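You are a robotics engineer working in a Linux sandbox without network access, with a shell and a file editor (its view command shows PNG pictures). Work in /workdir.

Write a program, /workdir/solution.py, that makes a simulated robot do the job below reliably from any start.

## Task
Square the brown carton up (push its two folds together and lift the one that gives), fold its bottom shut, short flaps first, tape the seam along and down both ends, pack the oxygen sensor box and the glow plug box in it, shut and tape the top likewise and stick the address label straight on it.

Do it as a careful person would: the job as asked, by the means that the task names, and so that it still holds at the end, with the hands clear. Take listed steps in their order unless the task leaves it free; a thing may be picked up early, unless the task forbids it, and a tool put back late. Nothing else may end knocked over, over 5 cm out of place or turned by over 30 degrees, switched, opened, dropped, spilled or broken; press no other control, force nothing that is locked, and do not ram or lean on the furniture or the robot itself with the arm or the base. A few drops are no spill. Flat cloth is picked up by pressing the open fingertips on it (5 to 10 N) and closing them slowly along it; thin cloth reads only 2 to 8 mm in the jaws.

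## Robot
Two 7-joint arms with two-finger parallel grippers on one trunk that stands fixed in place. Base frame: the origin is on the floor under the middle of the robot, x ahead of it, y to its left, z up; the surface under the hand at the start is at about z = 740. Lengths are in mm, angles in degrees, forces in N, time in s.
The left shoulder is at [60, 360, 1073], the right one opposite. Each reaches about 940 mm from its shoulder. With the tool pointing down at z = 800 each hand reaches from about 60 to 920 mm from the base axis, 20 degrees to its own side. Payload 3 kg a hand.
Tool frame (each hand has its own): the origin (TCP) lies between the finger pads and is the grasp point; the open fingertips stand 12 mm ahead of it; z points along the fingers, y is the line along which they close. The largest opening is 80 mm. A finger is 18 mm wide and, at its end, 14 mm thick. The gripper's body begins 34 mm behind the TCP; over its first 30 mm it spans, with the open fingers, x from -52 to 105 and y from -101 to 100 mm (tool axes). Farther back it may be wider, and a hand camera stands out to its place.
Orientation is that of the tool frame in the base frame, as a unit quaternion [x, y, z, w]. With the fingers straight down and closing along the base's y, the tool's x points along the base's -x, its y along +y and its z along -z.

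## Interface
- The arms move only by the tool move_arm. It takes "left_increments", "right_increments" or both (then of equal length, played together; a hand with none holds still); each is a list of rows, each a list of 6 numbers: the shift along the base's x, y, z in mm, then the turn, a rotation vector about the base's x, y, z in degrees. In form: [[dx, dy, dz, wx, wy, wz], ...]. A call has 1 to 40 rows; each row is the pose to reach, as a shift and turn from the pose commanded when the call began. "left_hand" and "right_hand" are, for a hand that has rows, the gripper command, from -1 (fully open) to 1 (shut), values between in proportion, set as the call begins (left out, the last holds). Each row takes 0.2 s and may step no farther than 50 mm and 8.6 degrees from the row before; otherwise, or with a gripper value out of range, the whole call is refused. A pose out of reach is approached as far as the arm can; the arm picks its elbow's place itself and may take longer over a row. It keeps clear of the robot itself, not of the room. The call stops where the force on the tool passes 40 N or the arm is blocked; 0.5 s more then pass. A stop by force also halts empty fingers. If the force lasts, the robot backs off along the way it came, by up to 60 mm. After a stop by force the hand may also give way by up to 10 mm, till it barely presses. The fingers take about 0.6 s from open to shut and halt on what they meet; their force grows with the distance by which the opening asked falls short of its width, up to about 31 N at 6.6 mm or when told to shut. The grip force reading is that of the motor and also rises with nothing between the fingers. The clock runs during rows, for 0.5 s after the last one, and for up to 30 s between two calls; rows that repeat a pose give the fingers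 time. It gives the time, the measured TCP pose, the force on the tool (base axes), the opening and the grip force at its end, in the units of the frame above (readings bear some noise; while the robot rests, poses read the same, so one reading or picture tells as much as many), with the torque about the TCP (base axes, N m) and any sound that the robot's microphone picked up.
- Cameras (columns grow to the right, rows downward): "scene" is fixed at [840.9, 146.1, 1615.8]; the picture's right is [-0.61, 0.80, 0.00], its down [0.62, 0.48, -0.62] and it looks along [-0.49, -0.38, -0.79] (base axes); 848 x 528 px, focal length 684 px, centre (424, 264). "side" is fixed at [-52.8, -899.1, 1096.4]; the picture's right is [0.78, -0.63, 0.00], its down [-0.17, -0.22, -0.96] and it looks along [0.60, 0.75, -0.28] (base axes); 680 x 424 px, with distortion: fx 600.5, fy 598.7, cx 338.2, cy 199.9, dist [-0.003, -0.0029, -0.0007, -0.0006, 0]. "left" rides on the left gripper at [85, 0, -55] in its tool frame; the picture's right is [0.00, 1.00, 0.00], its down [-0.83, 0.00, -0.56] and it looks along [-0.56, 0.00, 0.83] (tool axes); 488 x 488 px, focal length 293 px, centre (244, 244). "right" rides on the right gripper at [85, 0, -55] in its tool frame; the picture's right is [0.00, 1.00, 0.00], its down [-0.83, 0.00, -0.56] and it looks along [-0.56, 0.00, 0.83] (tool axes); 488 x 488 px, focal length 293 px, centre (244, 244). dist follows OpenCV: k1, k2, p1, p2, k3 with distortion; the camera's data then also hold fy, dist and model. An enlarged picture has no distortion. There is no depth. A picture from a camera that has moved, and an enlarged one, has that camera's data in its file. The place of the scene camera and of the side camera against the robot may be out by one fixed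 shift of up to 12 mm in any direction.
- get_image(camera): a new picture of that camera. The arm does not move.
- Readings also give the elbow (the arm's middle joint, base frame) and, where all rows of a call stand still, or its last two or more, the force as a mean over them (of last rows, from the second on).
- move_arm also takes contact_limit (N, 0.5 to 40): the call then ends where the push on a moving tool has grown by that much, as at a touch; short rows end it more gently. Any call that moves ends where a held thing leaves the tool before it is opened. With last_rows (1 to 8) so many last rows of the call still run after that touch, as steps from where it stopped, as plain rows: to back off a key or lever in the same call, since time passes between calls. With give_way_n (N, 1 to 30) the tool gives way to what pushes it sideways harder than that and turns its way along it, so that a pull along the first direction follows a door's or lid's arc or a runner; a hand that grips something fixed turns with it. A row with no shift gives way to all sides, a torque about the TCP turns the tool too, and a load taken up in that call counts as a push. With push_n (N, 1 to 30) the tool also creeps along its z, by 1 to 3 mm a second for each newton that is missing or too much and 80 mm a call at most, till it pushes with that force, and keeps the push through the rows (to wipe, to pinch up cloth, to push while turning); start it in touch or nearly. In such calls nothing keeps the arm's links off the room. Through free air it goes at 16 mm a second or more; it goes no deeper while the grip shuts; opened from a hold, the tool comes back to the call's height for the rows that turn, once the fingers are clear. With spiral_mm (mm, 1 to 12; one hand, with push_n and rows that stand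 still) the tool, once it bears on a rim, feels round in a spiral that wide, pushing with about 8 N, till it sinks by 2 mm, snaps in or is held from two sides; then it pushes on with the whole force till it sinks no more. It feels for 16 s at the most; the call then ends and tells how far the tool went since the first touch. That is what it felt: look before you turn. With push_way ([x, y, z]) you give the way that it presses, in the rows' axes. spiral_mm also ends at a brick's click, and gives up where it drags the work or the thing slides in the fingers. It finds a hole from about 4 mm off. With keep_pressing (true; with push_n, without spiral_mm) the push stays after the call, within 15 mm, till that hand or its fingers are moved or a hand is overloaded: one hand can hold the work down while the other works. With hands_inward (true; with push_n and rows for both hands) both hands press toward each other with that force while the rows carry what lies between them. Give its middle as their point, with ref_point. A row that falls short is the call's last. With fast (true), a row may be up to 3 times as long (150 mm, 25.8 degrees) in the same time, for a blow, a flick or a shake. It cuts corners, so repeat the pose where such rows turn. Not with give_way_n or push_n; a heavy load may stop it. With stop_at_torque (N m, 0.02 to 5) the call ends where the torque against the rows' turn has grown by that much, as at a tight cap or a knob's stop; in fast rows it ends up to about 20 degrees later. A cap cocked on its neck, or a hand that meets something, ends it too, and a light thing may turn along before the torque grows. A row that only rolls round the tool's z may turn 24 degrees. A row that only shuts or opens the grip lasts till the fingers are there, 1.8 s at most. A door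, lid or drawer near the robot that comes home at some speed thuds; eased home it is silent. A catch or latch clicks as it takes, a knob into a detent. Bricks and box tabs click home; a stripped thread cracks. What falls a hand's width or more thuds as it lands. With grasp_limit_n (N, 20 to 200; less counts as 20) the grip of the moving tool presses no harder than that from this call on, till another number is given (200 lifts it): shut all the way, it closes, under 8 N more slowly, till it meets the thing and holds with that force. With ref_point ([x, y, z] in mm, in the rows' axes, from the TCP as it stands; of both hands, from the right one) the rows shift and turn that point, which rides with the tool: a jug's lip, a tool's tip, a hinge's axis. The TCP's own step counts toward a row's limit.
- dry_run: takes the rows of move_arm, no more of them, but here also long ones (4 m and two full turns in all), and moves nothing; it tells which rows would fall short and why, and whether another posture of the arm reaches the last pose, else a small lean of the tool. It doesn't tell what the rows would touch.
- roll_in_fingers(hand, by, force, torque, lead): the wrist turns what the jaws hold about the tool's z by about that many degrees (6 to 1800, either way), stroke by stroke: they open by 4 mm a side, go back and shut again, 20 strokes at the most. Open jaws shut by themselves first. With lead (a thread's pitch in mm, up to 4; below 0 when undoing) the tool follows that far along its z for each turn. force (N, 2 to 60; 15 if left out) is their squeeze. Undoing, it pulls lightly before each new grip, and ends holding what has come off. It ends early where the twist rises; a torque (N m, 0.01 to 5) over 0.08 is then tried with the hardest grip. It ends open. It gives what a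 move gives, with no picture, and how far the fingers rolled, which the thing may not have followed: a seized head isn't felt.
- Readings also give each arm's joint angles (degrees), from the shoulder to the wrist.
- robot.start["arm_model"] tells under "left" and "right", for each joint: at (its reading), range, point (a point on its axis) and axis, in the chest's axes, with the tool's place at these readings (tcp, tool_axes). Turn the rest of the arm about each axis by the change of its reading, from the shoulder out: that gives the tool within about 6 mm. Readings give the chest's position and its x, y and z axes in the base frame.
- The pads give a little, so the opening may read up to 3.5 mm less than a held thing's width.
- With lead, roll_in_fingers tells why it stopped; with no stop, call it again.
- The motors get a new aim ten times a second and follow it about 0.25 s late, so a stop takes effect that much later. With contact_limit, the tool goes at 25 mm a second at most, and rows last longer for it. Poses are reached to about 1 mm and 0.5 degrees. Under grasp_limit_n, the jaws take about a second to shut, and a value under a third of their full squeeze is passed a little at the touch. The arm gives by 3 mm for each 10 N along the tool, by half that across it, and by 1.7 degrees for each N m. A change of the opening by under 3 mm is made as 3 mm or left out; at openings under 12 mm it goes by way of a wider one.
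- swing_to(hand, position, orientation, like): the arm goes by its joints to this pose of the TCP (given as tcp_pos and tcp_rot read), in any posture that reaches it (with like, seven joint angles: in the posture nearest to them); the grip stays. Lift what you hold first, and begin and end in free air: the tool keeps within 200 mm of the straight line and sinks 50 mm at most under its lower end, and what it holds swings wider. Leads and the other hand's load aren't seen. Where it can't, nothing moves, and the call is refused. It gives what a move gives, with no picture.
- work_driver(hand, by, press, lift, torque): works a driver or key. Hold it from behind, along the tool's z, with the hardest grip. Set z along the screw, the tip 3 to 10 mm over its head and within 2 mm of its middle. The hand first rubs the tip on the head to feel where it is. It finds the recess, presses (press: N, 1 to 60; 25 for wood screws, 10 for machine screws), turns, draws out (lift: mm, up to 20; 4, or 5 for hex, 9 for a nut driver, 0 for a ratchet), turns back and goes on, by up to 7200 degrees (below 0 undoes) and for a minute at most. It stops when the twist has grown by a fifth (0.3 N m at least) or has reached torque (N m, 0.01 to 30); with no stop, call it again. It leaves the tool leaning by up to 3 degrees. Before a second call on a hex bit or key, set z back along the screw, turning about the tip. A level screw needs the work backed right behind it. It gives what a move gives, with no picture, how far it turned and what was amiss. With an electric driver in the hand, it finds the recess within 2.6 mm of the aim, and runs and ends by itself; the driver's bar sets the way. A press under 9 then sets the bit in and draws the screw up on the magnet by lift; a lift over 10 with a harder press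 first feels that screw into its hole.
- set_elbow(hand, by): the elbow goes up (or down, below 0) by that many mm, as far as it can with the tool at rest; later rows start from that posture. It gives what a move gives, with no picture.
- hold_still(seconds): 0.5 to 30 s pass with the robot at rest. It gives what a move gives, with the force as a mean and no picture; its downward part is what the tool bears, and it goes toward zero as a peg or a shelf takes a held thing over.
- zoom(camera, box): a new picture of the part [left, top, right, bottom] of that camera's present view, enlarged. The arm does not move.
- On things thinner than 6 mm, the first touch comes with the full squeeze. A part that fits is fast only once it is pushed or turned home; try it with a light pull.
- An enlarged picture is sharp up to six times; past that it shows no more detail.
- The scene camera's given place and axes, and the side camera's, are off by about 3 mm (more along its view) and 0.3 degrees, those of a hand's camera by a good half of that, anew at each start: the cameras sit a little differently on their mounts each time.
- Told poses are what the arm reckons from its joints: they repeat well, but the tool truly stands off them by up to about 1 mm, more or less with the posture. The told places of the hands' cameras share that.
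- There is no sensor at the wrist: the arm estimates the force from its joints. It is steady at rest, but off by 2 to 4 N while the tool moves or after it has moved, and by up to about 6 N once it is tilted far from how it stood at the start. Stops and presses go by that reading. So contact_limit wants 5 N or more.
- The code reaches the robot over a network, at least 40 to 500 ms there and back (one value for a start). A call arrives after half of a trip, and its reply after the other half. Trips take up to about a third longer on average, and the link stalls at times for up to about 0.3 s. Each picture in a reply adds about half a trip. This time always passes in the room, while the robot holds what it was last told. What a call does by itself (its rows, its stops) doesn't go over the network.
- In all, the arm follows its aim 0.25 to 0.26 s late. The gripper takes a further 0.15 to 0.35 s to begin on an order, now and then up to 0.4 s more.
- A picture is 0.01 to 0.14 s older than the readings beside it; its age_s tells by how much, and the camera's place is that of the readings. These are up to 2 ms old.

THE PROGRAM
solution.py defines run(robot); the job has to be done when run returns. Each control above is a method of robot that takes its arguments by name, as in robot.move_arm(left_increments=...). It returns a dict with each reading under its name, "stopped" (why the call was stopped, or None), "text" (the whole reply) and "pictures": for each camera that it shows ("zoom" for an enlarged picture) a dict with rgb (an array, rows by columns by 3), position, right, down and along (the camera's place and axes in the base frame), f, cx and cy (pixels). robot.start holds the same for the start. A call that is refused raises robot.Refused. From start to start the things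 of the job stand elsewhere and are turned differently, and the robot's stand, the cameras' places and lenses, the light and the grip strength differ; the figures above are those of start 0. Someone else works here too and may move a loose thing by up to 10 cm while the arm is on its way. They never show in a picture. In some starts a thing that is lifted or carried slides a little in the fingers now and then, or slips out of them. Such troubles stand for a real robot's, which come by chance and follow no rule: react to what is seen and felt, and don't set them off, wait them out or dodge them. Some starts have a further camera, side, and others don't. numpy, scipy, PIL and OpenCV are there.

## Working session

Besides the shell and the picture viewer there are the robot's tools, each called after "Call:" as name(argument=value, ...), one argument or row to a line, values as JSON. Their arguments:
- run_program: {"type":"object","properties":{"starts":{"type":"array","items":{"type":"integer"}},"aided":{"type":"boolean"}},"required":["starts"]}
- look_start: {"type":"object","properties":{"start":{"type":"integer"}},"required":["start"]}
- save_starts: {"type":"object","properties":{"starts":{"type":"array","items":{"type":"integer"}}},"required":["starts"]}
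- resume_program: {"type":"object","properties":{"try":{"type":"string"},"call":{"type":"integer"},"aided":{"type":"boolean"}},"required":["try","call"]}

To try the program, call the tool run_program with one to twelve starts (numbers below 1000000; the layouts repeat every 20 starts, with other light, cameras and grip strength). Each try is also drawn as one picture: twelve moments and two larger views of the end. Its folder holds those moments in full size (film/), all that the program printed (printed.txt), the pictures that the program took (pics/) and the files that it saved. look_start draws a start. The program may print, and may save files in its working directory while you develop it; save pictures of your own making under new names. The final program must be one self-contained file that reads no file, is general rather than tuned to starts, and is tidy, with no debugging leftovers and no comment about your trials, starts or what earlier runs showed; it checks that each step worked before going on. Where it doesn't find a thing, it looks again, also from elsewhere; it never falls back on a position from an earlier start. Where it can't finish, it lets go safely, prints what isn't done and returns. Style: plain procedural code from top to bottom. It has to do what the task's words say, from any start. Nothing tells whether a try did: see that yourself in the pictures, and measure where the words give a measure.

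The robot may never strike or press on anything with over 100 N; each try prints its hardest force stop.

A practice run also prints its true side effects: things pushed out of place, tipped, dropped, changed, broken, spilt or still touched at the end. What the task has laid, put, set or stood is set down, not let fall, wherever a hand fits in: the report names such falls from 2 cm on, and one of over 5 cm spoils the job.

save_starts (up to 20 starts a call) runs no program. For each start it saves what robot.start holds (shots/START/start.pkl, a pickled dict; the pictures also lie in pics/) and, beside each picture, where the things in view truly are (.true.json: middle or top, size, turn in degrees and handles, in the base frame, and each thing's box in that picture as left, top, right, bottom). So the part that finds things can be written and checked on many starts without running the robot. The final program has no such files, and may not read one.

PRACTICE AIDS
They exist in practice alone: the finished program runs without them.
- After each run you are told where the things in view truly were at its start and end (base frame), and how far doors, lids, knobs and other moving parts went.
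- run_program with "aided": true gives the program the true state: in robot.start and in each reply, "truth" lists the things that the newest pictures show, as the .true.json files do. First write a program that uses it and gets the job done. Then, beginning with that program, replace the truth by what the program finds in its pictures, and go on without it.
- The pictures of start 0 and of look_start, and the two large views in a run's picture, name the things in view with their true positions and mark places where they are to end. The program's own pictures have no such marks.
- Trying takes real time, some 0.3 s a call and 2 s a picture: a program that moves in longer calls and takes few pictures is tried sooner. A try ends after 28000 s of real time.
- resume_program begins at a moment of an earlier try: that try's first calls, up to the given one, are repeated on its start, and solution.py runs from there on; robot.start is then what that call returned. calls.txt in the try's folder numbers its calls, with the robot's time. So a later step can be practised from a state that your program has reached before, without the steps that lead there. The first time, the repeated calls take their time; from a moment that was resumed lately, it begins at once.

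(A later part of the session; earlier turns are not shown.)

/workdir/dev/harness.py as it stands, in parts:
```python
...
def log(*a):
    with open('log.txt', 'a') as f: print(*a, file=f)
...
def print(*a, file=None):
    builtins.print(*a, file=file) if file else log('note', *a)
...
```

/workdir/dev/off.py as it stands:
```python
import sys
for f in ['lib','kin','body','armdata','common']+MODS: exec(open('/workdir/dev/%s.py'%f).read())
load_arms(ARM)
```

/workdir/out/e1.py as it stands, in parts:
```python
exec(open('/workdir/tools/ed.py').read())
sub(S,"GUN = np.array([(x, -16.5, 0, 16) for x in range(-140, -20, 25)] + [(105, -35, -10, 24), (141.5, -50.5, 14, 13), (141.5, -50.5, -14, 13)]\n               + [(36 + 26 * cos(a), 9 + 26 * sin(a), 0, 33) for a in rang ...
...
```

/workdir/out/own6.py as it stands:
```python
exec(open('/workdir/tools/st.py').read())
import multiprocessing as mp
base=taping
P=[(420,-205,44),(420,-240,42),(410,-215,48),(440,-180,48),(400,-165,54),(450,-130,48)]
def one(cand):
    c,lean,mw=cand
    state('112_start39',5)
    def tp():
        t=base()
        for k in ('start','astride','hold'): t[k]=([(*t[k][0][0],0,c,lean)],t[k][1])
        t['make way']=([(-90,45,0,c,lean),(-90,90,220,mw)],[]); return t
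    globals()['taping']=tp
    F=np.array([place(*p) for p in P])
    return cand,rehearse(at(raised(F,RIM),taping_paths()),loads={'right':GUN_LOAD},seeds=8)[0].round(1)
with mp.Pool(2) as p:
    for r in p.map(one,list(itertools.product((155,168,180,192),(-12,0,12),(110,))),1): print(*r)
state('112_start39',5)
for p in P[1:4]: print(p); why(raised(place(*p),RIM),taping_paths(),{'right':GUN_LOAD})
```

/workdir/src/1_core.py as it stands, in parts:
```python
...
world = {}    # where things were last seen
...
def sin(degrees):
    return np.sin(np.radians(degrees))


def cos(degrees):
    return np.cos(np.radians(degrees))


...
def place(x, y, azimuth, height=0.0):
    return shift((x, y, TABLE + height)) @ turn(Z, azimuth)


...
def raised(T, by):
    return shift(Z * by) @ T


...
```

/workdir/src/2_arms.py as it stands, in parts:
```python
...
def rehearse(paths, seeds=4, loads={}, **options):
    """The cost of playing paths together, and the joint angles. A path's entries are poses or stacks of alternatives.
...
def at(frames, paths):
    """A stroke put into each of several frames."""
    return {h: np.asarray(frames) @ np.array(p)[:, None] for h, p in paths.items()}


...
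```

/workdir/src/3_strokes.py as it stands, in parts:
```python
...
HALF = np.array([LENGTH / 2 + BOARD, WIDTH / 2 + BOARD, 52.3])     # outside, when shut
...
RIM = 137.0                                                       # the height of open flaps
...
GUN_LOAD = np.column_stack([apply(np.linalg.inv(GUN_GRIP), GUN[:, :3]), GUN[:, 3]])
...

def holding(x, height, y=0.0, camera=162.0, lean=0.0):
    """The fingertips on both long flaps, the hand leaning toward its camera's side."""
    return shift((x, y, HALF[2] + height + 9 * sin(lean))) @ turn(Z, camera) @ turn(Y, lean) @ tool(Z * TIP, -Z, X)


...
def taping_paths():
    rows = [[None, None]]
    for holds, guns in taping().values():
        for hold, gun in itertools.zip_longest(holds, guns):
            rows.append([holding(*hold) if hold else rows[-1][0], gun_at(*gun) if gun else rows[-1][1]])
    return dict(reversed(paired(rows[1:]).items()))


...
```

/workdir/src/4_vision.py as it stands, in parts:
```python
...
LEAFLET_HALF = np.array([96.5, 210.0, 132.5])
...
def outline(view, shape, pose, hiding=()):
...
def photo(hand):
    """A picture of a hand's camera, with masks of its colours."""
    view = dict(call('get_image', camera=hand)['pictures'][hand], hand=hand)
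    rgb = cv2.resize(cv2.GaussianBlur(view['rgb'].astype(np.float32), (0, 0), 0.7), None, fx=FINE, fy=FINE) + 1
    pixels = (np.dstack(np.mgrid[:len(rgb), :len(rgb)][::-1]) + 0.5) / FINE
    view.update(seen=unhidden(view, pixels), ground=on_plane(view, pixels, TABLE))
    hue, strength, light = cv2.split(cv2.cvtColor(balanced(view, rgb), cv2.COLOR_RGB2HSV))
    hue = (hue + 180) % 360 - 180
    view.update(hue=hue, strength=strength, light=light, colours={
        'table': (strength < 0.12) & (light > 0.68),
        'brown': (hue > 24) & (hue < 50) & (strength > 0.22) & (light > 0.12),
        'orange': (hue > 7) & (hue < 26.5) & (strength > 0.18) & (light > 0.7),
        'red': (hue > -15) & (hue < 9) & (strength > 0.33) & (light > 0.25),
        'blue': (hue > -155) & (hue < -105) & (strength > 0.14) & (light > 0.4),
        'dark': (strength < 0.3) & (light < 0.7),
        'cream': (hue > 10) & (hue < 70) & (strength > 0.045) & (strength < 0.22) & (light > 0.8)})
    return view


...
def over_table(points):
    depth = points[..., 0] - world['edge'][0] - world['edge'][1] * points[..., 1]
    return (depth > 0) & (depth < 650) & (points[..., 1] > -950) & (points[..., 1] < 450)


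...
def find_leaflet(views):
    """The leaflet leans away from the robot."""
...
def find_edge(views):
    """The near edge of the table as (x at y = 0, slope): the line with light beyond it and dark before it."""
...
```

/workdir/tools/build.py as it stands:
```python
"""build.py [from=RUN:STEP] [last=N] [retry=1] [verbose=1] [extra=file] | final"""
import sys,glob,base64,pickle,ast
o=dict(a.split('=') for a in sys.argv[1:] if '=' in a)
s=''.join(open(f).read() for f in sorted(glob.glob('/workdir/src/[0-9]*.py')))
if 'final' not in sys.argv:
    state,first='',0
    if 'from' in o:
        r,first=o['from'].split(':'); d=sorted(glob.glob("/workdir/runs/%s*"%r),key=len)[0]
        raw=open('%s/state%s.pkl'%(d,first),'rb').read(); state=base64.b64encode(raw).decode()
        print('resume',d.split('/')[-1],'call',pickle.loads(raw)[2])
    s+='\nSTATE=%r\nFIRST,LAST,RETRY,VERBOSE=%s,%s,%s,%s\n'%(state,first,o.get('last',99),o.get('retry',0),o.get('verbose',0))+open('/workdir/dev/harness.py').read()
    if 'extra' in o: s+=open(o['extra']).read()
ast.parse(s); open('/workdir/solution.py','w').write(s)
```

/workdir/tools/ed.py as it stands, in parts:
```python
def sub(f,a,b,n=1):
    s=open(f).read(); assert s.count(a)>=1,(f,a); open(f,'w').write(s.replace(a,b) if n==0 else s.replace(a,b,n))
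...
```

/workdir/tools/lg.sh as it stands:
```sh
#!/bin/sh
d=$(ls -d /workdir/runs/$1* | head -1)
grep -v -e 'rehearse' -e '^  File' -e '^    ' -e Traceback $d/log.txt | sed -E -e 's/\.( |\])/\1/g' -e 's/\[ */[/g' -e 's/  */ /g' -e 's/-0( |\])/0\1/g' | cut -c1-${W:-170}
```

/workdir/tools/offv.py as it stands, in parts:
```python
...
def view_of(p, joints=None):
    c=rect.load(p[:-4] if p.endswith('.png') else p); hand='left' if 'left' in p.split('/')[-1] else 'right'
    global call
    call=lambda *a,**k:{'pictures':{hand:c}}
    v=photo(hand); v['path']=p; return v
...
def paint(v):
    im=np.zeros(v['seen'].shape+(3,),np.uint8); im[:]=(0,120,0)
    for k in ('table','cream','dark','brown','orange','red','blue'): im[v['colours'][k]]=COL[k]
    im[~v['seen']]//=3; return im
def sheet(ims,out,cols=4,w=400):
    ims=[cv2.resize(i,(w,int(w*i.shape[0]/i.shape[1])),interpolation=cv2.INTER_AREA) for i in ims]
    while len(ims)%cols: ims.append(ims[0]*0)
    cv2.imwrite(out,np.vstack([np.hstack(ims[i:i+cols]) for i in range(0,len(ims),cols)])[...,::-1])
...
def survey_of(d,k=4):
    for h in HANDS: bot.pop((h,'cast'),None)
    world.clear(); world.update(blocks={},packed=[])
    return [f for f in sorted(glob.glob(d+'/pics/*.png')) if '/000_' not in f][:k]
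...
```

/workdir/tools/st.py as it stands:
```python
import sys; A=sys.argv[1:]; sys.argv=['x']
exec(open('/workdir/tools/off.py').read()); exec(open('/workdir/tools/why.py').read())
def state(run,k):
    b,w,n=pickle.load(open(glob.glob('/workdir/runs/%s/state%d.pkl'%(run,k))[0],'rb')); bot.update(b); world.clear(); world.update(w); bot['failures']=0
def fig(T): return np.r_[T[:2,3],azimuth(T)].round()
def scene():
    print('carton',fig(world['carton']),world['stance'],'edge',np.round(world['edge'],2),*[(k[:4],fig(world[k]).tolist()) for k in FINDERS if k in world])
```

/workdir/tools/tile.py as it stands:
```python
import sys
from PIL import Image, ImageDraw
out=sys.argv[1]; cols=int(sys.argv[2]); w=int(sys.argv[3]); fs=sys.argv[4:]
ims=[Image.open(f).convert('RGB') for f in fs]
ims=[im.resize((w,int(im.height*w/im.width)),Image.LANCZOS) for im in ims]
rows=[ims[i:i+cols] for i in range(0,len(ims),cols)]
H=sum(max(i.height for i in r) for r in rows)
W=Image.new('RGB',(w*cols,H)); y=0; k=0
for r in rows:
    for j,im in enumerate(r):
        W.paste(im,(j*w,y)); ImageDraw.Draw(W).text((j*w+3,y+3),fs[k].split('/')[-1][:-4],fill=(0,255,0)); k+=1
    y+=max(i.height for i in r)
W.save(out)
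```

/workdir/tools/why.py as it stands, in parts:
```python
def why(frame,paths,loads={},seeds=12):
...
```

```bash
cd /workdir && cat > tools/moved.py <<'E'
# moved.py RUNGLOB: true shift of the carton (its own frame) by each taping
import sys,re,glob,numpy as np
for g in sys.argv[1:]:
  for d in sorted(glob.glob('/workdir/runs/'+g)):
    st=None; last=None; out=[]
    for l in open(d+'/log.txt'):
        if l.startswith('STEP'): st=int(l.split()[1]); last=None
        m=re.match(r' carton \D*\[([^]]*)\]',l)
        if m and st in (6,14):
            f=np.array(list(map(float,m.group(1).split())))
            if last is not None:
                a=np.radians(last[2]); dd=f-last
                out.append('%d:(%.0f,%.0f,%.1f)'%(st,dd[0]*np.cos(a)+dd[1]*np.sin(a),-dd[0]*np.sin(a)+dd[1]*np.cos(a),dd[2]))
            else: out.append(' @%d,%d,%d'%tuple(f))
            last=f
    print(d.split('/')[-1],*out)
E
python3 tools/moved.py '112_*' '113_*'; cat tools/why.py; time python3 out/own6.py
```

```text
112_start20  @430,-207,39 6:(1,-1,1.4)  @493,-294,25 14:(7,-1,-0.1)
112_start27  @413,-239,37 6:(7,-2,1.7)  @485,-288,25 14:(2,-0,-0.3)
112_start29  @422,-196,40 6:(3,-3,1.9)  @554,-197,27 14:(0,0,-0.5)
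112_start32  @415,-195,41 6:(8,-2,2.4)  @491,-292,25 14:(4,-1,-0.5)
112_start34  @588,-215,11 6:(7,-4,1.6) 6:(0,0,0.0) 6:(0,0,0.0) 6:(0,0,-0.1) 6:(-0,-0,0.1) 6:(-0,0,0.1) 6:(0,-0,0.0)
112_start37  @579,-167,16 6:(-1,-2,1.0)  @571,-165,22 14:(2,-1,0.2)
112_start38  @396,-152,46 6:(2,-3,1.0)
112_start39  @412,-191,40 6:(2,-3,1.4)  @547,-215,23 14:(2,-1,0.1)
113_start21  @417,-203,41 6:(4,-8,-1.9)  @549,-190,28 14:(5,-2,1.7)
113_start23  @421,-210,41 6:(5,-7,-1.6)  @560,-168,25 14:(5,-3,2.5)
113_start24  @407,-191,44 6:(1,-19,-1.3) 6:(4,2,-0.9)  @497,-255,31 14:(3,-4,2.7)
113_start26  @408,-191,43 6:(1,-6,-1.9)  @470,-281,30 14:(1,-2,0.9)
113_start28  @405,-188,44 6:(4,-8,-2.1)  @429,-175,51 14:(1,-1,0.3)
113_start30  @445,-177,39 6:(3,-6,-2.0)  @530,-243,28 14:(3,-3,1.5)
113_start34  @586,-203,11 6:(4,-10,-1.9) 6:(7,1,-0.1)  @598,-179,15 14:(2,-2,1.5)
113_start38  @407,-190,43 6:(4,-6,-2.3)  @548,-157,27 14:(4,-2,1.6)
def why(frame,paths,loads={},seeds=12):
    cost,tracks=rehearse(at([frame],paths),seeds=seeds,loads=loads)
    print('cost %.1f'%cost[0])
    B={h:balls(h,tracks[h][:,0],loads.get(h,NO_LOAD)) for h in tracks}
    for h in tracks:
        tr=tracks[h][:,0]; low,high=bot[h,'arm']['range']; m,r=B[h]; mv=(m[:,:-6],r[:-6]); st=arm_now(other(h))
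        jl=np.minimum(tr-low,high-tr); i,j=np.unravel_index(jl.argmin(),jl.shape)
        ht=m[...,2]-r-TABLE
        def mn(v): v=np.asarray(v); return '%.0f@%d'%(v.min(),v.argmin())
        print(' ',h,'rows',len(tr),'joint%d %.0f@%d'%(j+1,jl.min(),i),'jump %.0f'%np.abs(np.diff(tr,axis=0)).max(),'things',mn(clearance(*mv,('carton',))),'handz',mn(ht[:,4:len(HAND)].min(axis=1)),'armz',mn(ht[:,-17:-8].min(axis=1)),
          'stand',mn(gap(mv,(st[0][-6:],st[1][-6:]))),'own',mn(gap((m[:,:-15],r[:-15]),(m[:,-6:],r[-6:]))),'other',mn(gap(mv,B[other(h)])) if other(h) in B else '')
    return tracks
(155, -12, 110) [30.6 31.3 33.9 30.5 32.3 30.5]
(155, 0, 110) [ 1.8  7.1  9.3 17.   5.9 14.3]
(155, 12, 110) [ 79.5  68.2  72.5 160.5  95.2 190.5]
(168, -12, 110) [22.9 23.6 26.2 22.8 24.7 22.8]
(168, 0, 110) [ 1.8  7.6 10.7 18.1  8.  14.3]
(168, 12, 110) [ 72.   55.8  56.2 147.2  85.  198.9]
(180, -12, 110) [11.4 12.2 15.2 11.3 13.7 11.3]
(180, 0, 110) [11.9 15.  26.7 29.2 21.7 17.9]
(180, 12, 110) [ 63.4  40.2  50.3 127.5  72.8 192.3]
(192, -12, 110) [ 3.4  4.  12.4  6.6 14.7  5.3]
(192, 0, 110) [23.8 33.5 51.4 69.4 51.2 41.9]
(192, 12, 110) [ 53.2  47.7 127.9 191.8  96.2 166.3]
(420, -240, 42)
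cost 7.3
  right rows 44 joint4 23@38 jump 20 things 79@5 handz 139@37 armz 279@37 stand 496@43 own 52@35 other 21@0
  left rows 44 joint7 18@2 jump 24 things 90@22 handz 203@30 armz 304@30 stand 40@20 own 206@25 other 14@21
(410, -215, 48)
cost 9.6
  right rows 44 joint4 25@38 jump 20 things 61@5 handz 139@37 armz 279@37 stand 504@43 own 63@35 other 22@0
  left rows 44 joint7 13@2 jump 23 things 69@22 handz 203@30 armz 302@30 stand 30@19 own 177@25 other 7@21
(440, -180, 48)
cost 17.6
  right rows 44 joint4 25@38 jump 20 things 54@5 handz 139@37 armz 278@37 stand 507@43 own 69@37 other 14@0
  left rows 44 joint4 16@25 jump 23 things 78@22 handz 203@30 armz 306@30 stand 74@19 own 178@25 other 14@0
real	0m8.073s
user	0m13.026s
sys	0m0.545s
```

```bash
cd /workdir && cat > out/own7.py <<'E'
exec(open('/workdir/tools/st.py').read())
import multiprocessing as mp
base=taping
P=[(407,-191,44),(420,-205,41),(445,-177,39),(420,-240,42),(429,-175,51),(490,-290,25),(550,-190,28),(590,-205,12)]
def setup(c,lean,mw):
    state('112_start39',5)
    def tp():
        t=base()
        for k in ('start','astride','hold'): t[k]=([(*t[k][0][0],0,c,lean)],t[k][1])
        t['make way']=([(-90,45,0,c,lean),(-90,90,220,mw)],[]); return t
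    globals()['taping']=tp
def one(cand):
    setup(*cand)
    F=np.array([place(*p) for p in P])
    return cand,rehearse(at(raised(F,RIM),taping_paths()),loads={'right':GUN_LOAD},seeds=8)[0].round(1),rehearse(at(raised(F,HALF[2]),taping_paths()),loads={'right':GUN_LOAD},seeds=8)[0].round(1)
with mp.Pool(2) as p:
    for r in p.map(one,[(162,0,110)]+list(itertools.product((172,176,180),(-9,-6,-3,0),(110,))),1): print(*r)
for c in ((180,0,110),(180,-12,110),(176,-6,110)):
    setup(*c); print(c); t=why(raised(place(*P[0]),RIM),taping_paths(),{'right':GUN_LOAD}); print(t['left'][[0,3],0].round())
E
python3 out/own7.py
```

```text
(162, 0, 110) [ 2.7  2.8 11.   7.3 17.  37.  64.7 10.7] [23.3  9.  24.3  5.4 46.8  4.   0.9  8.4]
(172, -9, 110) [ 6.1  6.3 14.4  4.9  5.9 19.7 31.6 13.2] [26.6 12.5 27.8  8.5 50.4  7.5  4.3 11.8]
(172, -6, 110) [ 2.7  2.8 10.9  3.1  9.5 27.8 43.9 10.2] [23.2  9.1 24.4  5.1 47.   4.   0.9  8.4]
(172, -3, 110) [ 2.7  2.8 11.   5.3 13.7 34.1 55.8 10.4] [23.2  9.  24.4  5.2 47.1  4.   0.9  8.4]
(172, 0, 110) [ 2.7  2.8 11.   7.9 22.3 37.8 66.2 10.8] [23.3  9.2 24.3  5.3 46.6  4.   0.9  8.4]
(176, -9, 110) [ 5.1  5.2 13.3  3.9  5.1 16.8 29.3 12.1] [25.5 11.5 26.8  7.5 49.4  6.4  3.2 10.8]
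(176, -6, 110) [ 2.8  2.8 10.9  2.7  9.9 25.2 41.9 10. ] [23.2  9.1 24.4  5.2 47.5  4.   0.9  8.4]
(176, -3, 110) [ 2.9  2.9 10.9  5.8 16.9 32.7 54.7 10.4] [23.2  9.1 24.4  5.3 47.   4.   0.9  8.4]
(176, 0, 110) [ 3.6  2.9 11.  10.1 27.4 38.2 66.7 10.9] [23.3  9.2 24.5  5.3 46.6  4.   0.9  8.4]
(180, -9, 110) [ 4.2  4.2 12.3  3.3  5.2 14.3 27.2 11.1] [24.5 10.5 25.8  6.5 49.2  5.4  2.3  9.8]
(180, -6, 110) [ 3.1  2.9 10.9  3.6 13.5 22.8 40.   9.8] [23.2  9.1 24.4  5.2 47.4  4.   0.9  8.4]
(180, -3, 110) [ 3.2  3.2 10.9  9.1 21.8 31.3 53.7 10.4] [23.2  9.1 24.7  5.3 46.9  4.   0.9  8.4]
(180, 0, 110) [ 3.7  6.1 11.1 15.  35.2 38.5 67.3 10.9] [23.3  9.2 24.8  5.3 47.2  4.   0.9  8.4]
(180, 0, 110)
cost 3.7
  right rows 45 joint4 17@39 jump 20 things 56@5 handz 139@38 armz 278@38 stand 495@44 own 28@37 other 29@0
  left rows 45 joint7 10@0 jump 20 things 85@16 handz 203@41 armz 314@41 stand 53@16 own 154@26 other 29@0
[[ 67.  24.  -2.  91.   1.  64. 109.]
 [ 67.  30.  -2.  97.   1.  53. 109.]]
(180, -12, 110)
cost 13.3
  right rows 45 joint4 17@39 jump 20 things 56@5 handz 139@38 armz 278@38 stand 495@44 own 28@37 other 0@13
  left rows 45 joint7 11@0 jump 22 things 62@23 handz 203@31 armz 307@31 stand 54@21 own 174@26 other 0@13
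[[ 38.  25.  28.  96.  -0.  58. 108.]
 [ 40.  31.  26. 101.  -3.  47. 108.]]
(176, -6, 110)
cost 2.8
  right rows 45 joint4 17@39 jump 20 things 56@5 handz 139@38 armz 278@38 stand 495@44 own 28@37 other 19@13
  left rows 45 joint7 9@4 jump 22 things 61@23 handz 203@31 armz 307@31 stand 54@20 own 174@26 other 19@13
[[ 40.  26.  28.  93.  -7.  62. 109.]
 [ 41.  32.  26.  98. -10.  51. 110.]]
```

```bash
cd /workdir && cat tools/ed.py && python3 - <<'E'
exec(open('tools/ed.py').read())
sub(S,'''def holding(x, height, y=0.0, camera=162.0, lean=0.0):''','''def holding(x, height, y=0.0, camera=180.0, lean=-6.0):''')
sub(S,'''HALF[2] + height + 9 * sin(lean)))''','''HALF[2] + height + 9 * abs(sin(lean))))''')
E
python3 tools/build.py from=113_start34:6 last=7 verbose=1
```

```text
def sub(f,a,b,n=1):
    s=open(f).read(); assert s.count(a)>=1,(f,a); open(f,'w').write(s.replace(a,b) if n==0 else s.replace(a,b,n))
def between(f,a,b,new):
    s=open(f).read(); i=s.index(a); j=s.index(b,i); open(f,'w').write(s[:i]+new+s[j:])
C,A,S,V,P=['/workdir/src/'+f for f in ('1_core.py','2_arms.py','3_strokes.py','4_vision.py','5_steps.py')]
resume 113_start34 call 158
```

Call:
resume_program(
  try="113_start34",
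  call=158,
  aided=true,
)

```text
start 34: the program ran to its end; ended at 574 s after 66 calls; force stops 0; side effects: none; picture: runs/114_start34/film.png
truly, at the start (base frame, mm): brown carton middle [619.0, -207.0, 742.0], turned -78.0 degrees; oxygen sensor box middle [654.0, 48.0, 760.0], turned -149.0 degrees; brown carton inside top [576.0, -217.0, 828.0], turned -78.0 degrees; glow plug box middle [631.0, 187.0, 757.0], turned -78.0 degrees; address label middle [863.0, -1.0, 815.0], turned -91.0 degrees; brown carton back bottom flap middle [563.0, -393.0, 752.0], turned to 0.0 degrees (shut 90.0, open 0.0); brown carton right bottom flap middle [574.0, -427.0, 745.0], turned to -0.0 degrees (shut 90.0, open 0.0); brown carton front bottom flap middle [528.0, -227.0, 742.0], turned to 0.0 degrees (shut 90.0, open 0.0); brown carton left bottom flap middle [524.0, -192.0, 749.0], turned to 0.0 degrees (shut 90.0, open 0.0); brown carton back wall middle [655.0, -373.0, 752.0], turned to 178.0 degrees (shut 90.0, open 0.0); brown carton right wall middle [662.0, -408.0, 745.0], turned to 2.0 degrees (shut 90.0, open 0.0); brown carton left wall middle [612.0, -173.0, 749.0], turned to 2.0 degrees (shut 90.0, open 0.0); brown carton back top flap middle [747.0, -354.0, 752.0], turned to 0.0 degrees (shut 90.0, open 0.0); brown carton right top flap middle [750.0, -389.0, 745.0], turned to -0.0 degrees (shut 90.0, open 0.0); brown carton front top flap middle [711.0, -188.0, 742.0], turned to 0.0 degrees (shut 90.0, open 0.0); brown carton left top flap middle [700.0, -154.0, 749.0], turned to 0.0 degrees (shut 90.0, open 0.0)
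truly, at the end (base frame, mm): brown carton middle [577.0, -123.0, 876.0], turned -166.0 degrees; oxygen sensor box middle [654.0, 48.0, 760.0], turned -149.0 degrees; brown carton inside top [598.0, -207.0, 921.0], turned -166.0 degrees; glow plug box middle [631.0, 187.0, 757.0], turned -78.0 degrees; address label middle [863.0, -1.0, 815.0], turned -91.0 degrees; brown carton left bottom flap middle [672.0, -187.0, 918.0], turned to 96.8 degrees (shut 90.0, open 0.0); brown carton right bottom flap middle [519.0, -228.0, 919.0], turned to 96.0 degrees (shut 90.0, open 0.0); brown carton back bottom flap middle [604.0, -251.0, 927.0], turned to 90.4 degrees (shut 90.0, open 0.0); brown carton front bottom flap middle [587.0, -165.0, 927.0], turned to 90.5 degrees (shut 90.0, open 0.0); brown carton left wall middle [714.0, -178.0, 876.0], turned to 88.3 degrees (shut 90.0, open 0.0); brown carton right wall middle [477.0, -237.0, 876.0], turned to 88.3 degrees (shut 90.0, open 0.0); brown carton back wall middle [614.0, -292.0, 876.0], turned to 91.7 degrees (shut 90.0, open 0.0); brown carton left top flap middle [714.0, -178.0, 787.0], turned to -0.0 degrees (shut 90.0, open 0.0); brown carton right top flap middle [477.0, -237.0, 787.0], turned to 0.0 degrees (shut 90.0, open 0.0); brown carton back top flap middle [614.0, -292.0, 783.0], turned to 1.2 degrees (shut 90.0, open 0.0); brown carton front top flap middle [577.0, -123.0, 783.0], turned to 0.8 degrees (shut 90.0, open 0.0)
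truly, parts that move: brown carton back bottom flap turns from 90 (shut) to 0 (open) degrees: 0 at the start, -12.1 to 90.5 on the way, 90.4 at the end; brown carton right bottom flap turns from 90 (shut) to 0 (open) degrees: -0 at the start, -0 to 172 on the way, 96 at the end; brown carton front bottom flap turns from 90 (shut) to 0 (open) degrees: 0 at the start, -11.8 to 90.5 on the way, 90.5 at the end; brown carton left bottom flap turns from 90 (shut) to 0 (open) degrees: 0 at the start, 0 to 172 on the way, 96.8 at the end; brown carton back wall turns from 90 (shut) to 0 (open) degrees: 178 at the start, 45 to 178 on the way, 91.7 at the end; brown carton right wall turns from 90 (shut) to 0 (open) degrees: 2 at the start, 2 to 135 on the way, 88.3 at the end; brown carton left wall turns from 90 (shut) to 0 (open) degrees: 2 at the start, 2 to 135 on the way, 88.3 at the end; brown carton back top flap turns from 90 (shut) to 0 (open) degrees: 0 at the start, -0.4 to 2.1 on the way, 1.2 at the end
DONE to 6 call 223 MB 252 cpu 17
```

```bash
cd /workdir && python3 tools/moved.py '114_*'; W=400 tools/lg.sh 114 | awk '/^ #/{n=substr($1,2)+0} n>=178&&n<=205' | sed -E 's/\(\[[^)]*\)//; s/move_ //; s/ R\[[^]]*\]/ R/' | cut -c1-190; grep -E "^ tape|taped" runs/114_start34/log.txt
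```

```text
114_start34  @586,-203,11 6:(6,-5,2.7)
 #178 L[501 -221 1027] F[0 -2 0] o80 R F[0 1 -5] o22.1  gap36 
hover left bottom up 249 0
 #180 L[501 -222 970] F[-1 0 5] o80 R F[0 1 -5] o22.1  gap38 | [573 -119 876] -168.0 t90 bbf=61 fbf=59 lbf=97 rbf=96
 #181 L[501 -222 941] F[1 0 9] o13 R F[0 1 -5] o22.1  | [573 -122 876] -168.0 t90 btf=2 lbf=97 lw=88 rbf=96
 #182 L[501 -222 941] F[1 0 9] o13 R F[0 0 -4] o22.1  
 #183 L[501 -222 941] F[-1 0 10] o14 R F[1 0 -4] o22.1 ['heard: rip, rip']  | [572 -122 876] -168.0 t90 btf=2 lbf=97 lw=88 rbf=96
 #184 L[501 -222 941] F[-2 0 10] o14 R F[1 0 -4] o22.1  
 #185 L[501 -222 941] F[-2 0 10] o14 R F[1 0 -4] o22.1  
 #186 L[501 -222 941] F[-2 0 10] o14 R F[0 0 -4] o22.1  
 #187 L[501 -222 941] F[-1 0 10] o14 R F[1 0 -1] o22.1  
 #188 L[501 -222 941] F[-1 0 9] o14 R F[1 0 2] o22.1  
 #189 L[501 -222 941] F[-1 0 10] o14 R F[1 0 5] o22.1  
 #190 L[501 -222 941] F[-1 0 10] o14 R F[2 0 6] o22.1 ['heard: rip']  
 #191 L[500 -222 941] F[-1 0 9] o14 R F[1 0 5] o22.1 ['heard: rip']  gap21 
 #192 L[455 -6 1033] F[0 0 1] o14 R F[1 -1 5] o22.1  
 #193 L[455 -6 1033] F[0 0 1] o14 R F[1 2 6] o22.1 ['heard: rip']  
 #194 L[454 -7 1033] F[0 0 0] o14 R F[2 1 9] o22.1 ['heard: rip, rip']  | [572 -121 876] -168.0 t90 lbf=97 lw=88 rbf=96
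 #195 L[455 -7 1033] F[0 1 0] o14 R F[3 1 5] o22.1 ['heard: rip']  
 #196 L[671 -175 964] F[-2 0 0] o14 R F[1 1 4] o22.1  gap34 
 #197 L[671 -176 943] F[-4 0 10] o14 R F[2 0 4] o22.1  | [572 -122 876] -168.0 t90 btf=2 lbf=97 lw=88 rbf=96
 #198 L[671 -176 943] F[-3 -1 10] o14 R F[2 0 5] o22.1 ['heard: rip']  
 #199 L[671 -176 943] F[-2 -1 10] o14 R F[1 0 4] o21.9 ['heard: rip']  
 #200 L[672 -175 943] F[0 -1 10] o14 R F[-5 -1 -5] o22.1 ['heard: rip']  | [573 -123 876] -167.0 t90 lbf=97 lw=88 rbf=96
 #201 L[674 -174 943] F[4 0 9] o13 R F[-9 -2 -4] o22.1 ['heard: rip']  | [576 -123 876] -166.0 t90 lbf=97 lw=88 rbf=96
 #202 L[673 -174 943] F[2 0 9] o13 R F[-5 -2 -3] o22.2 ['heard: snap']  | [577 -123 876] -166.0 t90 lbf=97 lw=88 rbf=96
 #203 L[660 -122 1055] F[-2 0 1] o14 R F[0 0 -5] o22.1  
note direct room -5
 #204 swing L[660 -123 1054] F[-1 0 1] o14 R F[-1 1 -4] o22.1  
 #205 swing L[660 -123 1054] F[-1 1 2] o14 R F[-1 0 -3] o22.1  
 tape left 58 60 61 63 64 65 65 67 67 69 68 69 70 71 71 72 71 71 71 70 70 71 70
 tape right 74 71 70 69 70 69 70 70 69 67 67 64 67 64 64 62 61 60 57 58 55 51 50
 tape right 7 7 7 7 7 7
 tape left 16 16 16 15 15 16
note taped True
```

```bash
cd /workdir && sed -i 's/camera=180.0, lean=-6.0/camera=178.0, lean=-6.0/' src/3_strokes.py && awk '/^STEP 1/{exit}1' runs/113_start26/log.txt | grep -E "fit|note|leaflet" | awk '($0 !~ /fit/) || 1' | tail -32 | cut -c1-100; for d in runs/11[23]_start*; do grep -m1 "  leaflet" $d/log.txt; done; python3 tools/tile.py out/t.png 4 1400 runs/113_start26/pics/00[1-4]*.png
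```

```text
  fit [ 463.2 -540.5   25.3] q0.60 2.7s
  fit [ 464.3 -542.    23.4] q0.55 2.8s
  fit [435.5  58.3   4.4] q0.98 0.8s
  fit [370.  191.  138.1] q0.83 1.1s
  fit [ 463.8 -541.8   14.6] q0.68 2.3s
  fit [ 460.1 -537.5   35.9] q0.32 2.6s
  fit [ 462.8 -540.4   25.1] q0.59 2.2s
  fit [ 464.4 -542.4   22.7] q0.55 2.2s
  fit [525.4 210.1 345.6] q0.76 3.9s
  fit [ 778.  -121.   -10.2] q0.17 1.4s
  fit [435.9  58.    4.2] q0.98 0.7s
  fit [371.  191.2 138.3] q0.84 0.9s
  fit [ 774. -144.  -10.] q0.21 1.2s
  fit [ 766.5 -186.7  -10.1] q0.23 1.3s
note trouble: could not find the leaflet
  fit [ 464.  -542.1   14.4] q0.68 2.3s
  fit [ 459.3 -537.9   35.9] q0.32 2.5s
  fit [ 462.9 -540.2   25.2] q0.59 2.2s
  fit [ 464.4 -542.    22.9] q0.55 2.5s
  fit [436.1  58.    4.4] q0.99 0.7s
  fit [370.2 191.1 138.4] q0.87 1.0s
  fit [ 464.4 -541.8   14.6] q0.68 2.7s
  fit [ 459.7 -537.9   36.1] q0.32 3.2s
  fit [ 463.1 -541.2   24.7] q0.59 3.1s
  fit [ 464.4 -542.3   22.8] q0.55 3.3s
  fit [526.1 209.5 -15.1] q0.74 5.9s
  fit [1234.3 -927.1  -16.1] q0.21 2.0s
  fit [435.8  57.8   4. ] q0.98 1.0s
  fit [370.5 191.  138.1] q0.84 1.3s
  fit [ 777.1 -125.2  -10.1] q0.26 1.8s
  leaflet [ 777.1 -125.2  -10.1] true [780.0, -102.0, 873.0] -100.0
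  fit [ 396.2 -165.5  104.3] q0.97 1.5s
  leaflet [ 769.7 -301.5   -0.2] true [769.0, -300.0, 873.0] -90.0
  leaflet [ 770.5 -348.7    0. ] true None None
  leaflet [ 878.1 -282.3    5.6] true None None
  leaflet [ 778.7 -375.    -0. ] true [776.0, -371.0, 873.0] -90.0
  leaflet [1060.2 -364.8    2.6] true None None
  leaflet [ 992.  -176.4    3.1] true None None
  leaflet [ 833.5 -203.5    3.1] true None None
  leaflet [ 797.  -478.4    4. ] true [797.0, -480.0, 873.0] -86.0
  leaflet [ 863.7 -199.3   12.2] true None None
  leaflet [ 866.4 -249.5   -0.6] true None None
  leaflet [ 771.2 -252.6    0.3] true [769.0, -250.0, 873.0] -90.0
  leaflet [ 777.1 -125.2  -10.1] true [780.0, -102.0, 873.0] -100.0
  leaflet [ 723.6 -155.7   -2.7] true [725.0, -158.0, 873.0] -93.0
  leaflet [ 869.6 -356.    -3.3] true None None
  leaflet [1060.7 -364.9    2.7] true None None
  leaflet [ 833.3 -203.4    3. ] true None None
```

View /workdir/out/t.png

```text
read_image /workdir/out/t.png failed: ret.returncode=1, ret.stderr=b'convert: the picture is 5600x1400 pixels; each side may be at most 4096\n'
```

```bash
cd /workdir && ls runs/113_start26/pics | head -12; python3 tools/tile.py out/t.png 4 350 $(ls runs/113_start26/pics/*.png | grep -E "left|right" | sed -n 3,6p); cat tools/offv.py; for d in runs/11[23]_start*; do awk '/^STEP 1/{exit}1' $d/log.txt | grep fit | sed -n 6p; done | awk '{printf "%s ", $(NF-1)}'
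```

```text
000_left.json
000_left.png
000_right.json
000_right.png
000_scene.json
000_scene.png
000_side.json
000_side.png
004_left.json
004_left.png
006_right.json
006_right.png
exec(open('/workdir/tools/off.py').read())
sys.path.insert(0,'/workdir/tools'); import rect,json
world['packed']=[]
def view_of(p, joints=None):
    c=rect.load(p[:-4] if p.endswith('.png') else p); hand='left' if 'left' in p.split('/')[-1] else 'right'
    global call
    call=lambda *a,**k:{'pictures':{hand:c}}
    v=photo(hand); v['path']=p; return v
COL=dict(table=(128,128,128),cream=(255,240,160),brown=(150,100,30),orange=(255,140,0),red=(255,0,0),blue=(0,0,255),dark=(60,0,60),white=(255,255,255))
def paint(v):
    im=np.zeros(v['seen'].shape+(3,),np.uint8); im[:]=(0,120,0)
    for k in ('table','cream','dark','brown','orange','red','blue'): im[v['colours'][k]]=COL[k]
    im[~v['seen']]//=3; return im
def sheet(ims,out,cols=4,w=400):
    ims=[cv2.resize(i,(w,int(w*i.shape[0]/i.shape[1])),interpolation=cv2.INTER_AREA) for i in ims]
    while len(ims)%cols: ims.append(ims[0]*0)
    cv2.imwrite(out,np.vstack([np.hstack(ims[i:i+cols]) for i in range(0,len(ims),cols)])[...,::-1])
def truth_of(n):
    t={}
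    for f in glob.glob('/workdir/shots/%d/pics/*.true.json'%(n%20)):
        d=json.load(open(f)); d=d if isinstance(d,list) else d.get('things',d)
        for x in d: t[x['name']]=x
    return t
def survey_of(d,k=4):
    for h in HANDS: bot.pop((h,'cast'),None)
    world.clear(); world.update(blocks={},packed=[])
    return [f for f in sorted(glob.glob(d+'/pics/*.png')) if '/000_' not in f][:k]
SETS=sorted(glob.glob('/workdir/runs/04[78]_start*'))
q0.65 q0.57 q0.69 q0.65 q0.68 q0.32 q0.70 q0.63 q0.68 q0.40 q0.70 q0.21 q0.63 q0.61 q0.68 q0.70 
```

View /workdir/out/t.png

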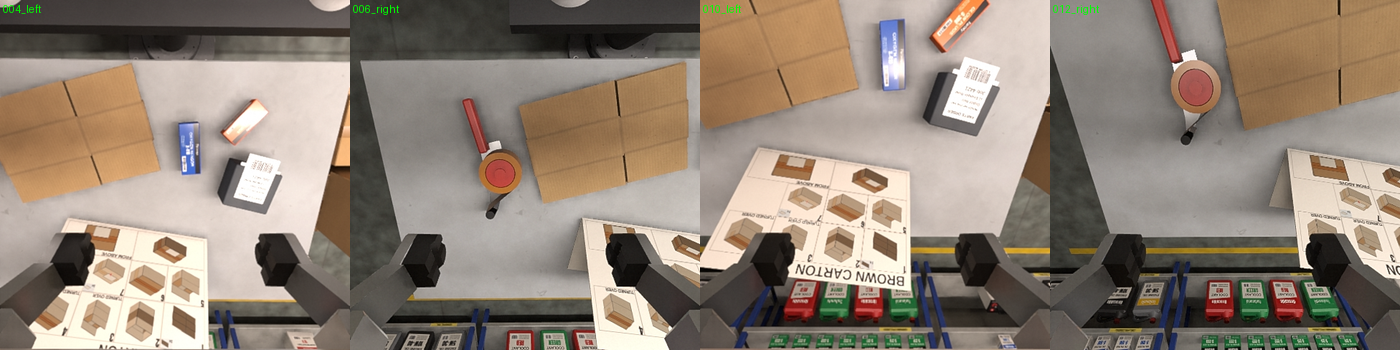

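```bash
cd /workdir && python3 - <<'E'
exec(open('tools/ed.py').read())
sub(V,"""        'cream': (hue > 10) & (hue < 70) & (strength > 0.045) & (strength < 0.22) & (light > 0.8)})""",
"""        'cream': (strength < 0.22) & ((hue > 10) & (hue < 70) & (strength > 0.045) & (light > 0.8) | (light > 1.15))})""")
E
grep -n "cream" src/*.py | cut -c1-170
cat > out/v40.py <<'E'
exec(open('/workdir/tools/st.py').read()); exec(open('/workdir/tools/offv.py').read().split('\n',1)[1])
import multiprocessing as mp,re
_fit=fit
def fit(*a,**k):
    r=_fit(*a,**k); Q.append(r[1]); return r
def one(d):
    global Q; Q=[]
    state(d.split('/')[-1],0); fs=survey_of(d)
    vs=[view_of(f) for f in fs]; world['edge']=find_edge(vs)
    p=find_leaflet(vs)
    return d[-12:],None if p is None else fig(p),np.round(Q,2),[l for l in open(d+'/log.txt') if l.startswith('  leaflet')][0].strip()
np.set_printoptions(precision=2)
with mp.Pool(2) as p:
    for r in p.map(one,sorted(glob.glob('/workdir/runs/11[23]_start*')),1): print(*r)
E
python3 out/v40.py
```

```text
src/4_vision.py:82:        'cream': (strength < 0.22) & ((hue > 10) & (hue < 70) & (strength > 0.045) & (light > 0.8) | (light > 1.15))})
src/4_vision.py:255:    weights = [votes(v, rest=-0.3, brown=0, cream=1) for v in views]
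src/4_vision.py:444:        weights.append(np.where(top > 0, votes(view, table=1, rest=0.3, cream=1, brown=-1, orange=-1, red=-1), -1).astype(np.float32))
/112_start20 [ 770. -302.   -0.] [0.64] leaflet [ 769.7 -301.5   -0.2] true [769.0, -300.0, 873.0] -90.0
/112_start27 [ 771. -350.   -0.] [0.62] leaflet [ 770.5 -348.7    0. ] true None None
/112_start29 [ 878. -283.    6.] [0.62] leaflet [ 878.1 -282.3    5.6] true None None
/112_start32 [ 778. -375.   -0.] [0.62] leaflet [ 778.7 -375.    -0. ] true [776.0, -371.0, 873.0] -90.0
/112_start34 [1060. -365.    3.] [0.67] leaflet [1060.2 -364.8    2.6] true None None
/112_start37 [ 991. -170.    4.] [0.59] leaflet [ 992.  -176.4    3.1] true None None
/112_start38 [ 833. -203.    3.] [0.63] leaflet [ 833.5 -203.5    3.1] true None None
/112_start39 [ 793. -431.    4.] [0.48] leaflet [ 797.  -478.4    4. ] true [797.0, -480.0, 873.0] -86.0
/113_start21 [ 863. -199.   12.] [0.6] leaflet [ 863.7 -199.3   12.2] true None None
/113_start23 None [0.24] leaflet [ 866.4 -249.5   -0.6] true None None
/113_start24 [ 771. -252.    0.] [0.69] leaflet [ 771.2 -252.6    0.3] true [769.0, -250.0, 873.0] -90.0
/113_start26 [ 781. -100.  -10.] [0.7] leaflet [ 777.1 -125.2  -10.1] true [780.0, -102.0, 873.0] -100.0
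/113_start28 [ 724. -156.   -3.] [0.65] leaflet [ 723.6 -155.7   -2.7] true [725.0, -158.0, 873.0] -93.0
/113_start30 [ 869. -358.   -3.] [0.67] leaflet [ 869.6 -356.    -3.3] true None None
/113_start34 [1061. -365.    3.] [0.68] leaflet [1060.7 -364.9    2.7] true None None
/113_start38 [ 833. -203.    3.] [0.64] leaflet [ 833.3 -203.4    3. ] true None None
```

```bash
cd /workdir && cat > out/v41.py <<'E'
exec(open('/workdir/tools/st.py').read()); exec(open('/workdir/tools/offv.py').read().split('\n',1)[1])
ims=[]
for d in ('113_start23','112_start39'):
    state(d,0); fs=survey_of('/workdir/runs/'+d); vs=[view_of(f) for f in fs]
    ims+=[v['rgb'] for v in vs]+[paint(v) for v in vs]
sheet(ims,'/workdir/out/t.png',8,190)
E
python3 out/v41.py
```

```text
(no output)
```

View /workdir/out/t.png

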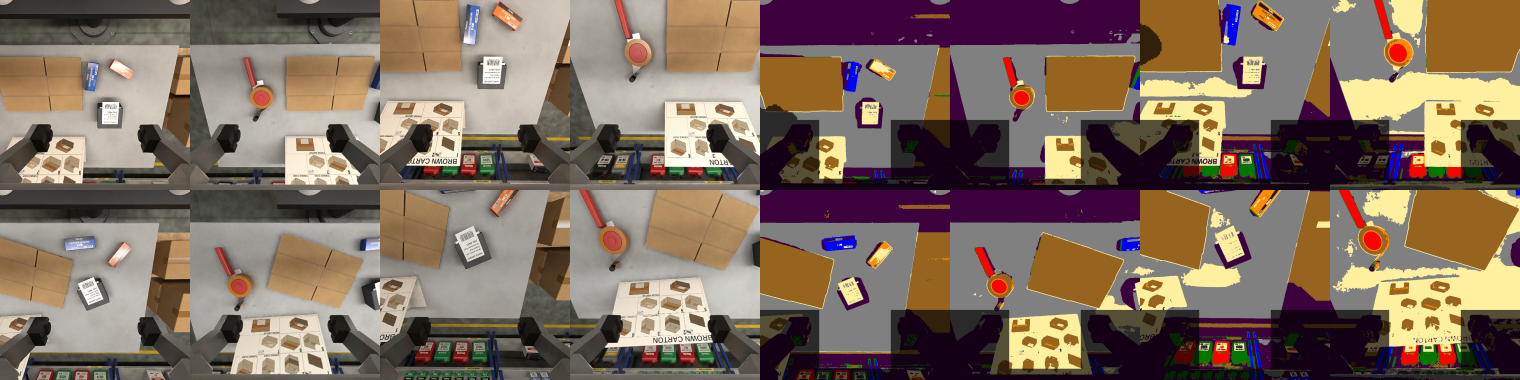

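```bash
cd /workdir && cat > out/v42.py <<'E'
exec(open('/workdir/tools/st.py').read()); exec(open('/workdir/tools/offv.py').read().split('\n',1)[1])
x, y, z = LEAFLET_HALF
shape = [np.array([(-x, -y, 0), (-x, y, 0), (x, -y, 2 * z), (x, y, 2 * z)])]
for d in sorted(glob.glob('/workdir/runs/11[23]_start*'))[:14]:
    r=d.split('/')[-1]; state(r,1); L=world['leaflet']; E=world['edge']
    state(r,0); fs=survey_of(d); vs=[view_of(f) for f in fs]; world['edge']=E; o=[]
    for v in vs:
        m=outline(v,shape,L)>0; ok=v['seen']&(v['strength']<0.22)&(v['light']>0.8)
        t=~m&ok&over_table(v['ground']); m&=ok
        if m.sum()>3000: o.append('L%.2f s%.2f/T%.2f s%.2f'%(np.median(v['light'][m]),np.median(v['strength'][m]),np.percentile(v['light'][t],92),np.percentile(v['strength'][t],92)))
    print(r[-6:],' | '.join(o).replace('0.','.'))
E
python3 out/v42.py
```

```text
tart20 L1.26 s.08/T1.10 s.03 | L1.30 s.09/T1.09 s.02 | L1.41 s.09/T1.22 s.03 | L1.46 s.09/T1.14 s.02
tart27 L1.23 s.08/T1.10 s.02 | L1.28 s.08/T1.10 s.02 | L1.32 s.09/T1.20 s.02 | L1.43 s.08/T1.18 s.02
tart29 L1.21 s.09/T1.09 s.02 | L1.28 s.09/T1.10 s.02 | L1.27 s.09/T1.22 s.02 | L1.53 s.09/T1.33 s.02
tart32 L1.27 s.08/T1.10 s.02 | L1.26 s.09/T1.21 s.02 | L1.50 s.08/T1.32 s.02
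tart34 L1.23 s.09/T1.06 s.02 | L1.26 s.09/T1.12 s.02 | L1.47 s.09/T1.23 s.02
tart37 L1.18 s.08/T1.09 s.03 | L1.31 s.08/T1.09 s.02 | L1.20 s.05/T1.13 s.02 | L1.60 s.08/T1.33 s.02
tart38 L1.26 s.08/T1.10 s.02 | L1.42 s.09/T1.12 s.02 | L1.27 s.09/T1.21 s.02 | L1.62 s.08/T1.30 s.02
tart39 L1.30 s.08/T1.10 s.02 | L1.28 s.10/T1.27 s.03 | L1.53 s.08/T1.38 s.02
tart21 L1.19 s.08/T1.07 s.04 | L1.28 s.08/T1.09 s.02 | L1.24 s.08/T1.22 s.02 | L1.49 s.08/T1.27 s.02
tart23 L1.23 s.08/T1.12 s.04 | L1.39 s.08/T1.10 s.02 | L1.24 s.08/T1.22 s.02 | L1.62 s.05/T1.35 s.02
tart24 L1.26 s.09/T1.09 s.02 | L1.31 s.08/T1.09 s.02 | L1.40 s.09/T1.25 s.02 | L1.44 s.09/T1.13 s.02
tart26 L1.21 s.06/T1.25 s.06 | L1.06 s.07/T1.09 s.02 | L1.37 s.08/T1.49 s.06 | L1.56 s.08/T1.32 s.02
tart28 L1.28 s.08/T1.11 s.02 | L1.40 s.08/T1.10 s.02 | L1.38 s.09/T1.21 s.03 | L1.60 s.09/T1.17 s.03
tart30 L1.24 s.08/T1.08 s.02 | L1.31 s.08/T1.08 s.02 | L1.32 s.09/T1.16 s.02 | L1.53 s.07/T1.27 s.02
```

```bash
cd /workdir && python3 - <<'E'
exec(open('tools/ed.py').read())
sub(V,"(light > 0.8) | (light > 1.15))})","(light > 0.8) | (rgb.max(axis=2) > 250))})")
E
python3 out/v40.py | cut -c1-110
```

```text
/112_start20 [ 770. -301.   -0.] [0.65] leaflet [ 769.7 -301.5   -0.2] true [769.0, -300.0, 873.0] -90.0
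/112_start27 [ 770. -350.    0.] [0.62] leaflet [ 770.5 -348.7    0. ] true None None
/112_start29 [ 878. -282.    6.] [0.69] leaflet [ 878.1 -282.3    5.6] true None None
/112_start32 [ 779. -375.   -0.] [0.65] leaflet [ 778.7 -375.    -0. ] true [776.0, -371.0, 873.0] -90.0
/112_start34 [1060. -365.    3.] [0.68] leaflet [1060.2 -364.8    2.6] true None None
/112_start37 [ 992. -171.    3.] [0.6] leaflet [ 992.  -176.4    3.1] true None None
/112_start38 [ 834. -204.    3.] [0.7] leaflet [ 833.5 -203.5    3.1] true None None
/112_start39 [ 797. -478.    4.] [0.63] leaflet [ 797.  -478.4    4. ] true [797.0, -480.0, 873.0] -86.0
/113_start21 [ 864. -199.   12.] [0.68] leaflet [ 863.7 -199.3   12.2] true None None
/113_start23 [ 866. -249.   -0.] [0.62] leaflet [ 866.4 -249.5   -0.6] true None None
/113_start24 [ 771. -253.    0.] [0.7] leaflet [ 771.2 -252.6    0.3] true [769.0, -250.0, 873.0] -90.0
/113_start26 [ 781. -101.  -10.] [0.64] leaflet [ 777.1 -125.2  -10.1] true [780.0, -102.0, 873.0] -100.0
/113_start28 [ 723. -156.   -3.] [0.64] leaflet [ 723.6 -155.7   -2.7] true [725.0, -158.0, 873.0] -93.0
/113_start30 [ 870. -357.   -3.] [0.64] leaflet [ 869.6 -356.    -3.3] true None None
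/113_start34 [1061. -365.    3.] [0.68] leaflet [1060.7 -364.9    2.7] true None None
/113_start38 [ 833. -203.    3.] [0.7] leaflet [ 833.3 -203.4    3. ] true None None
```

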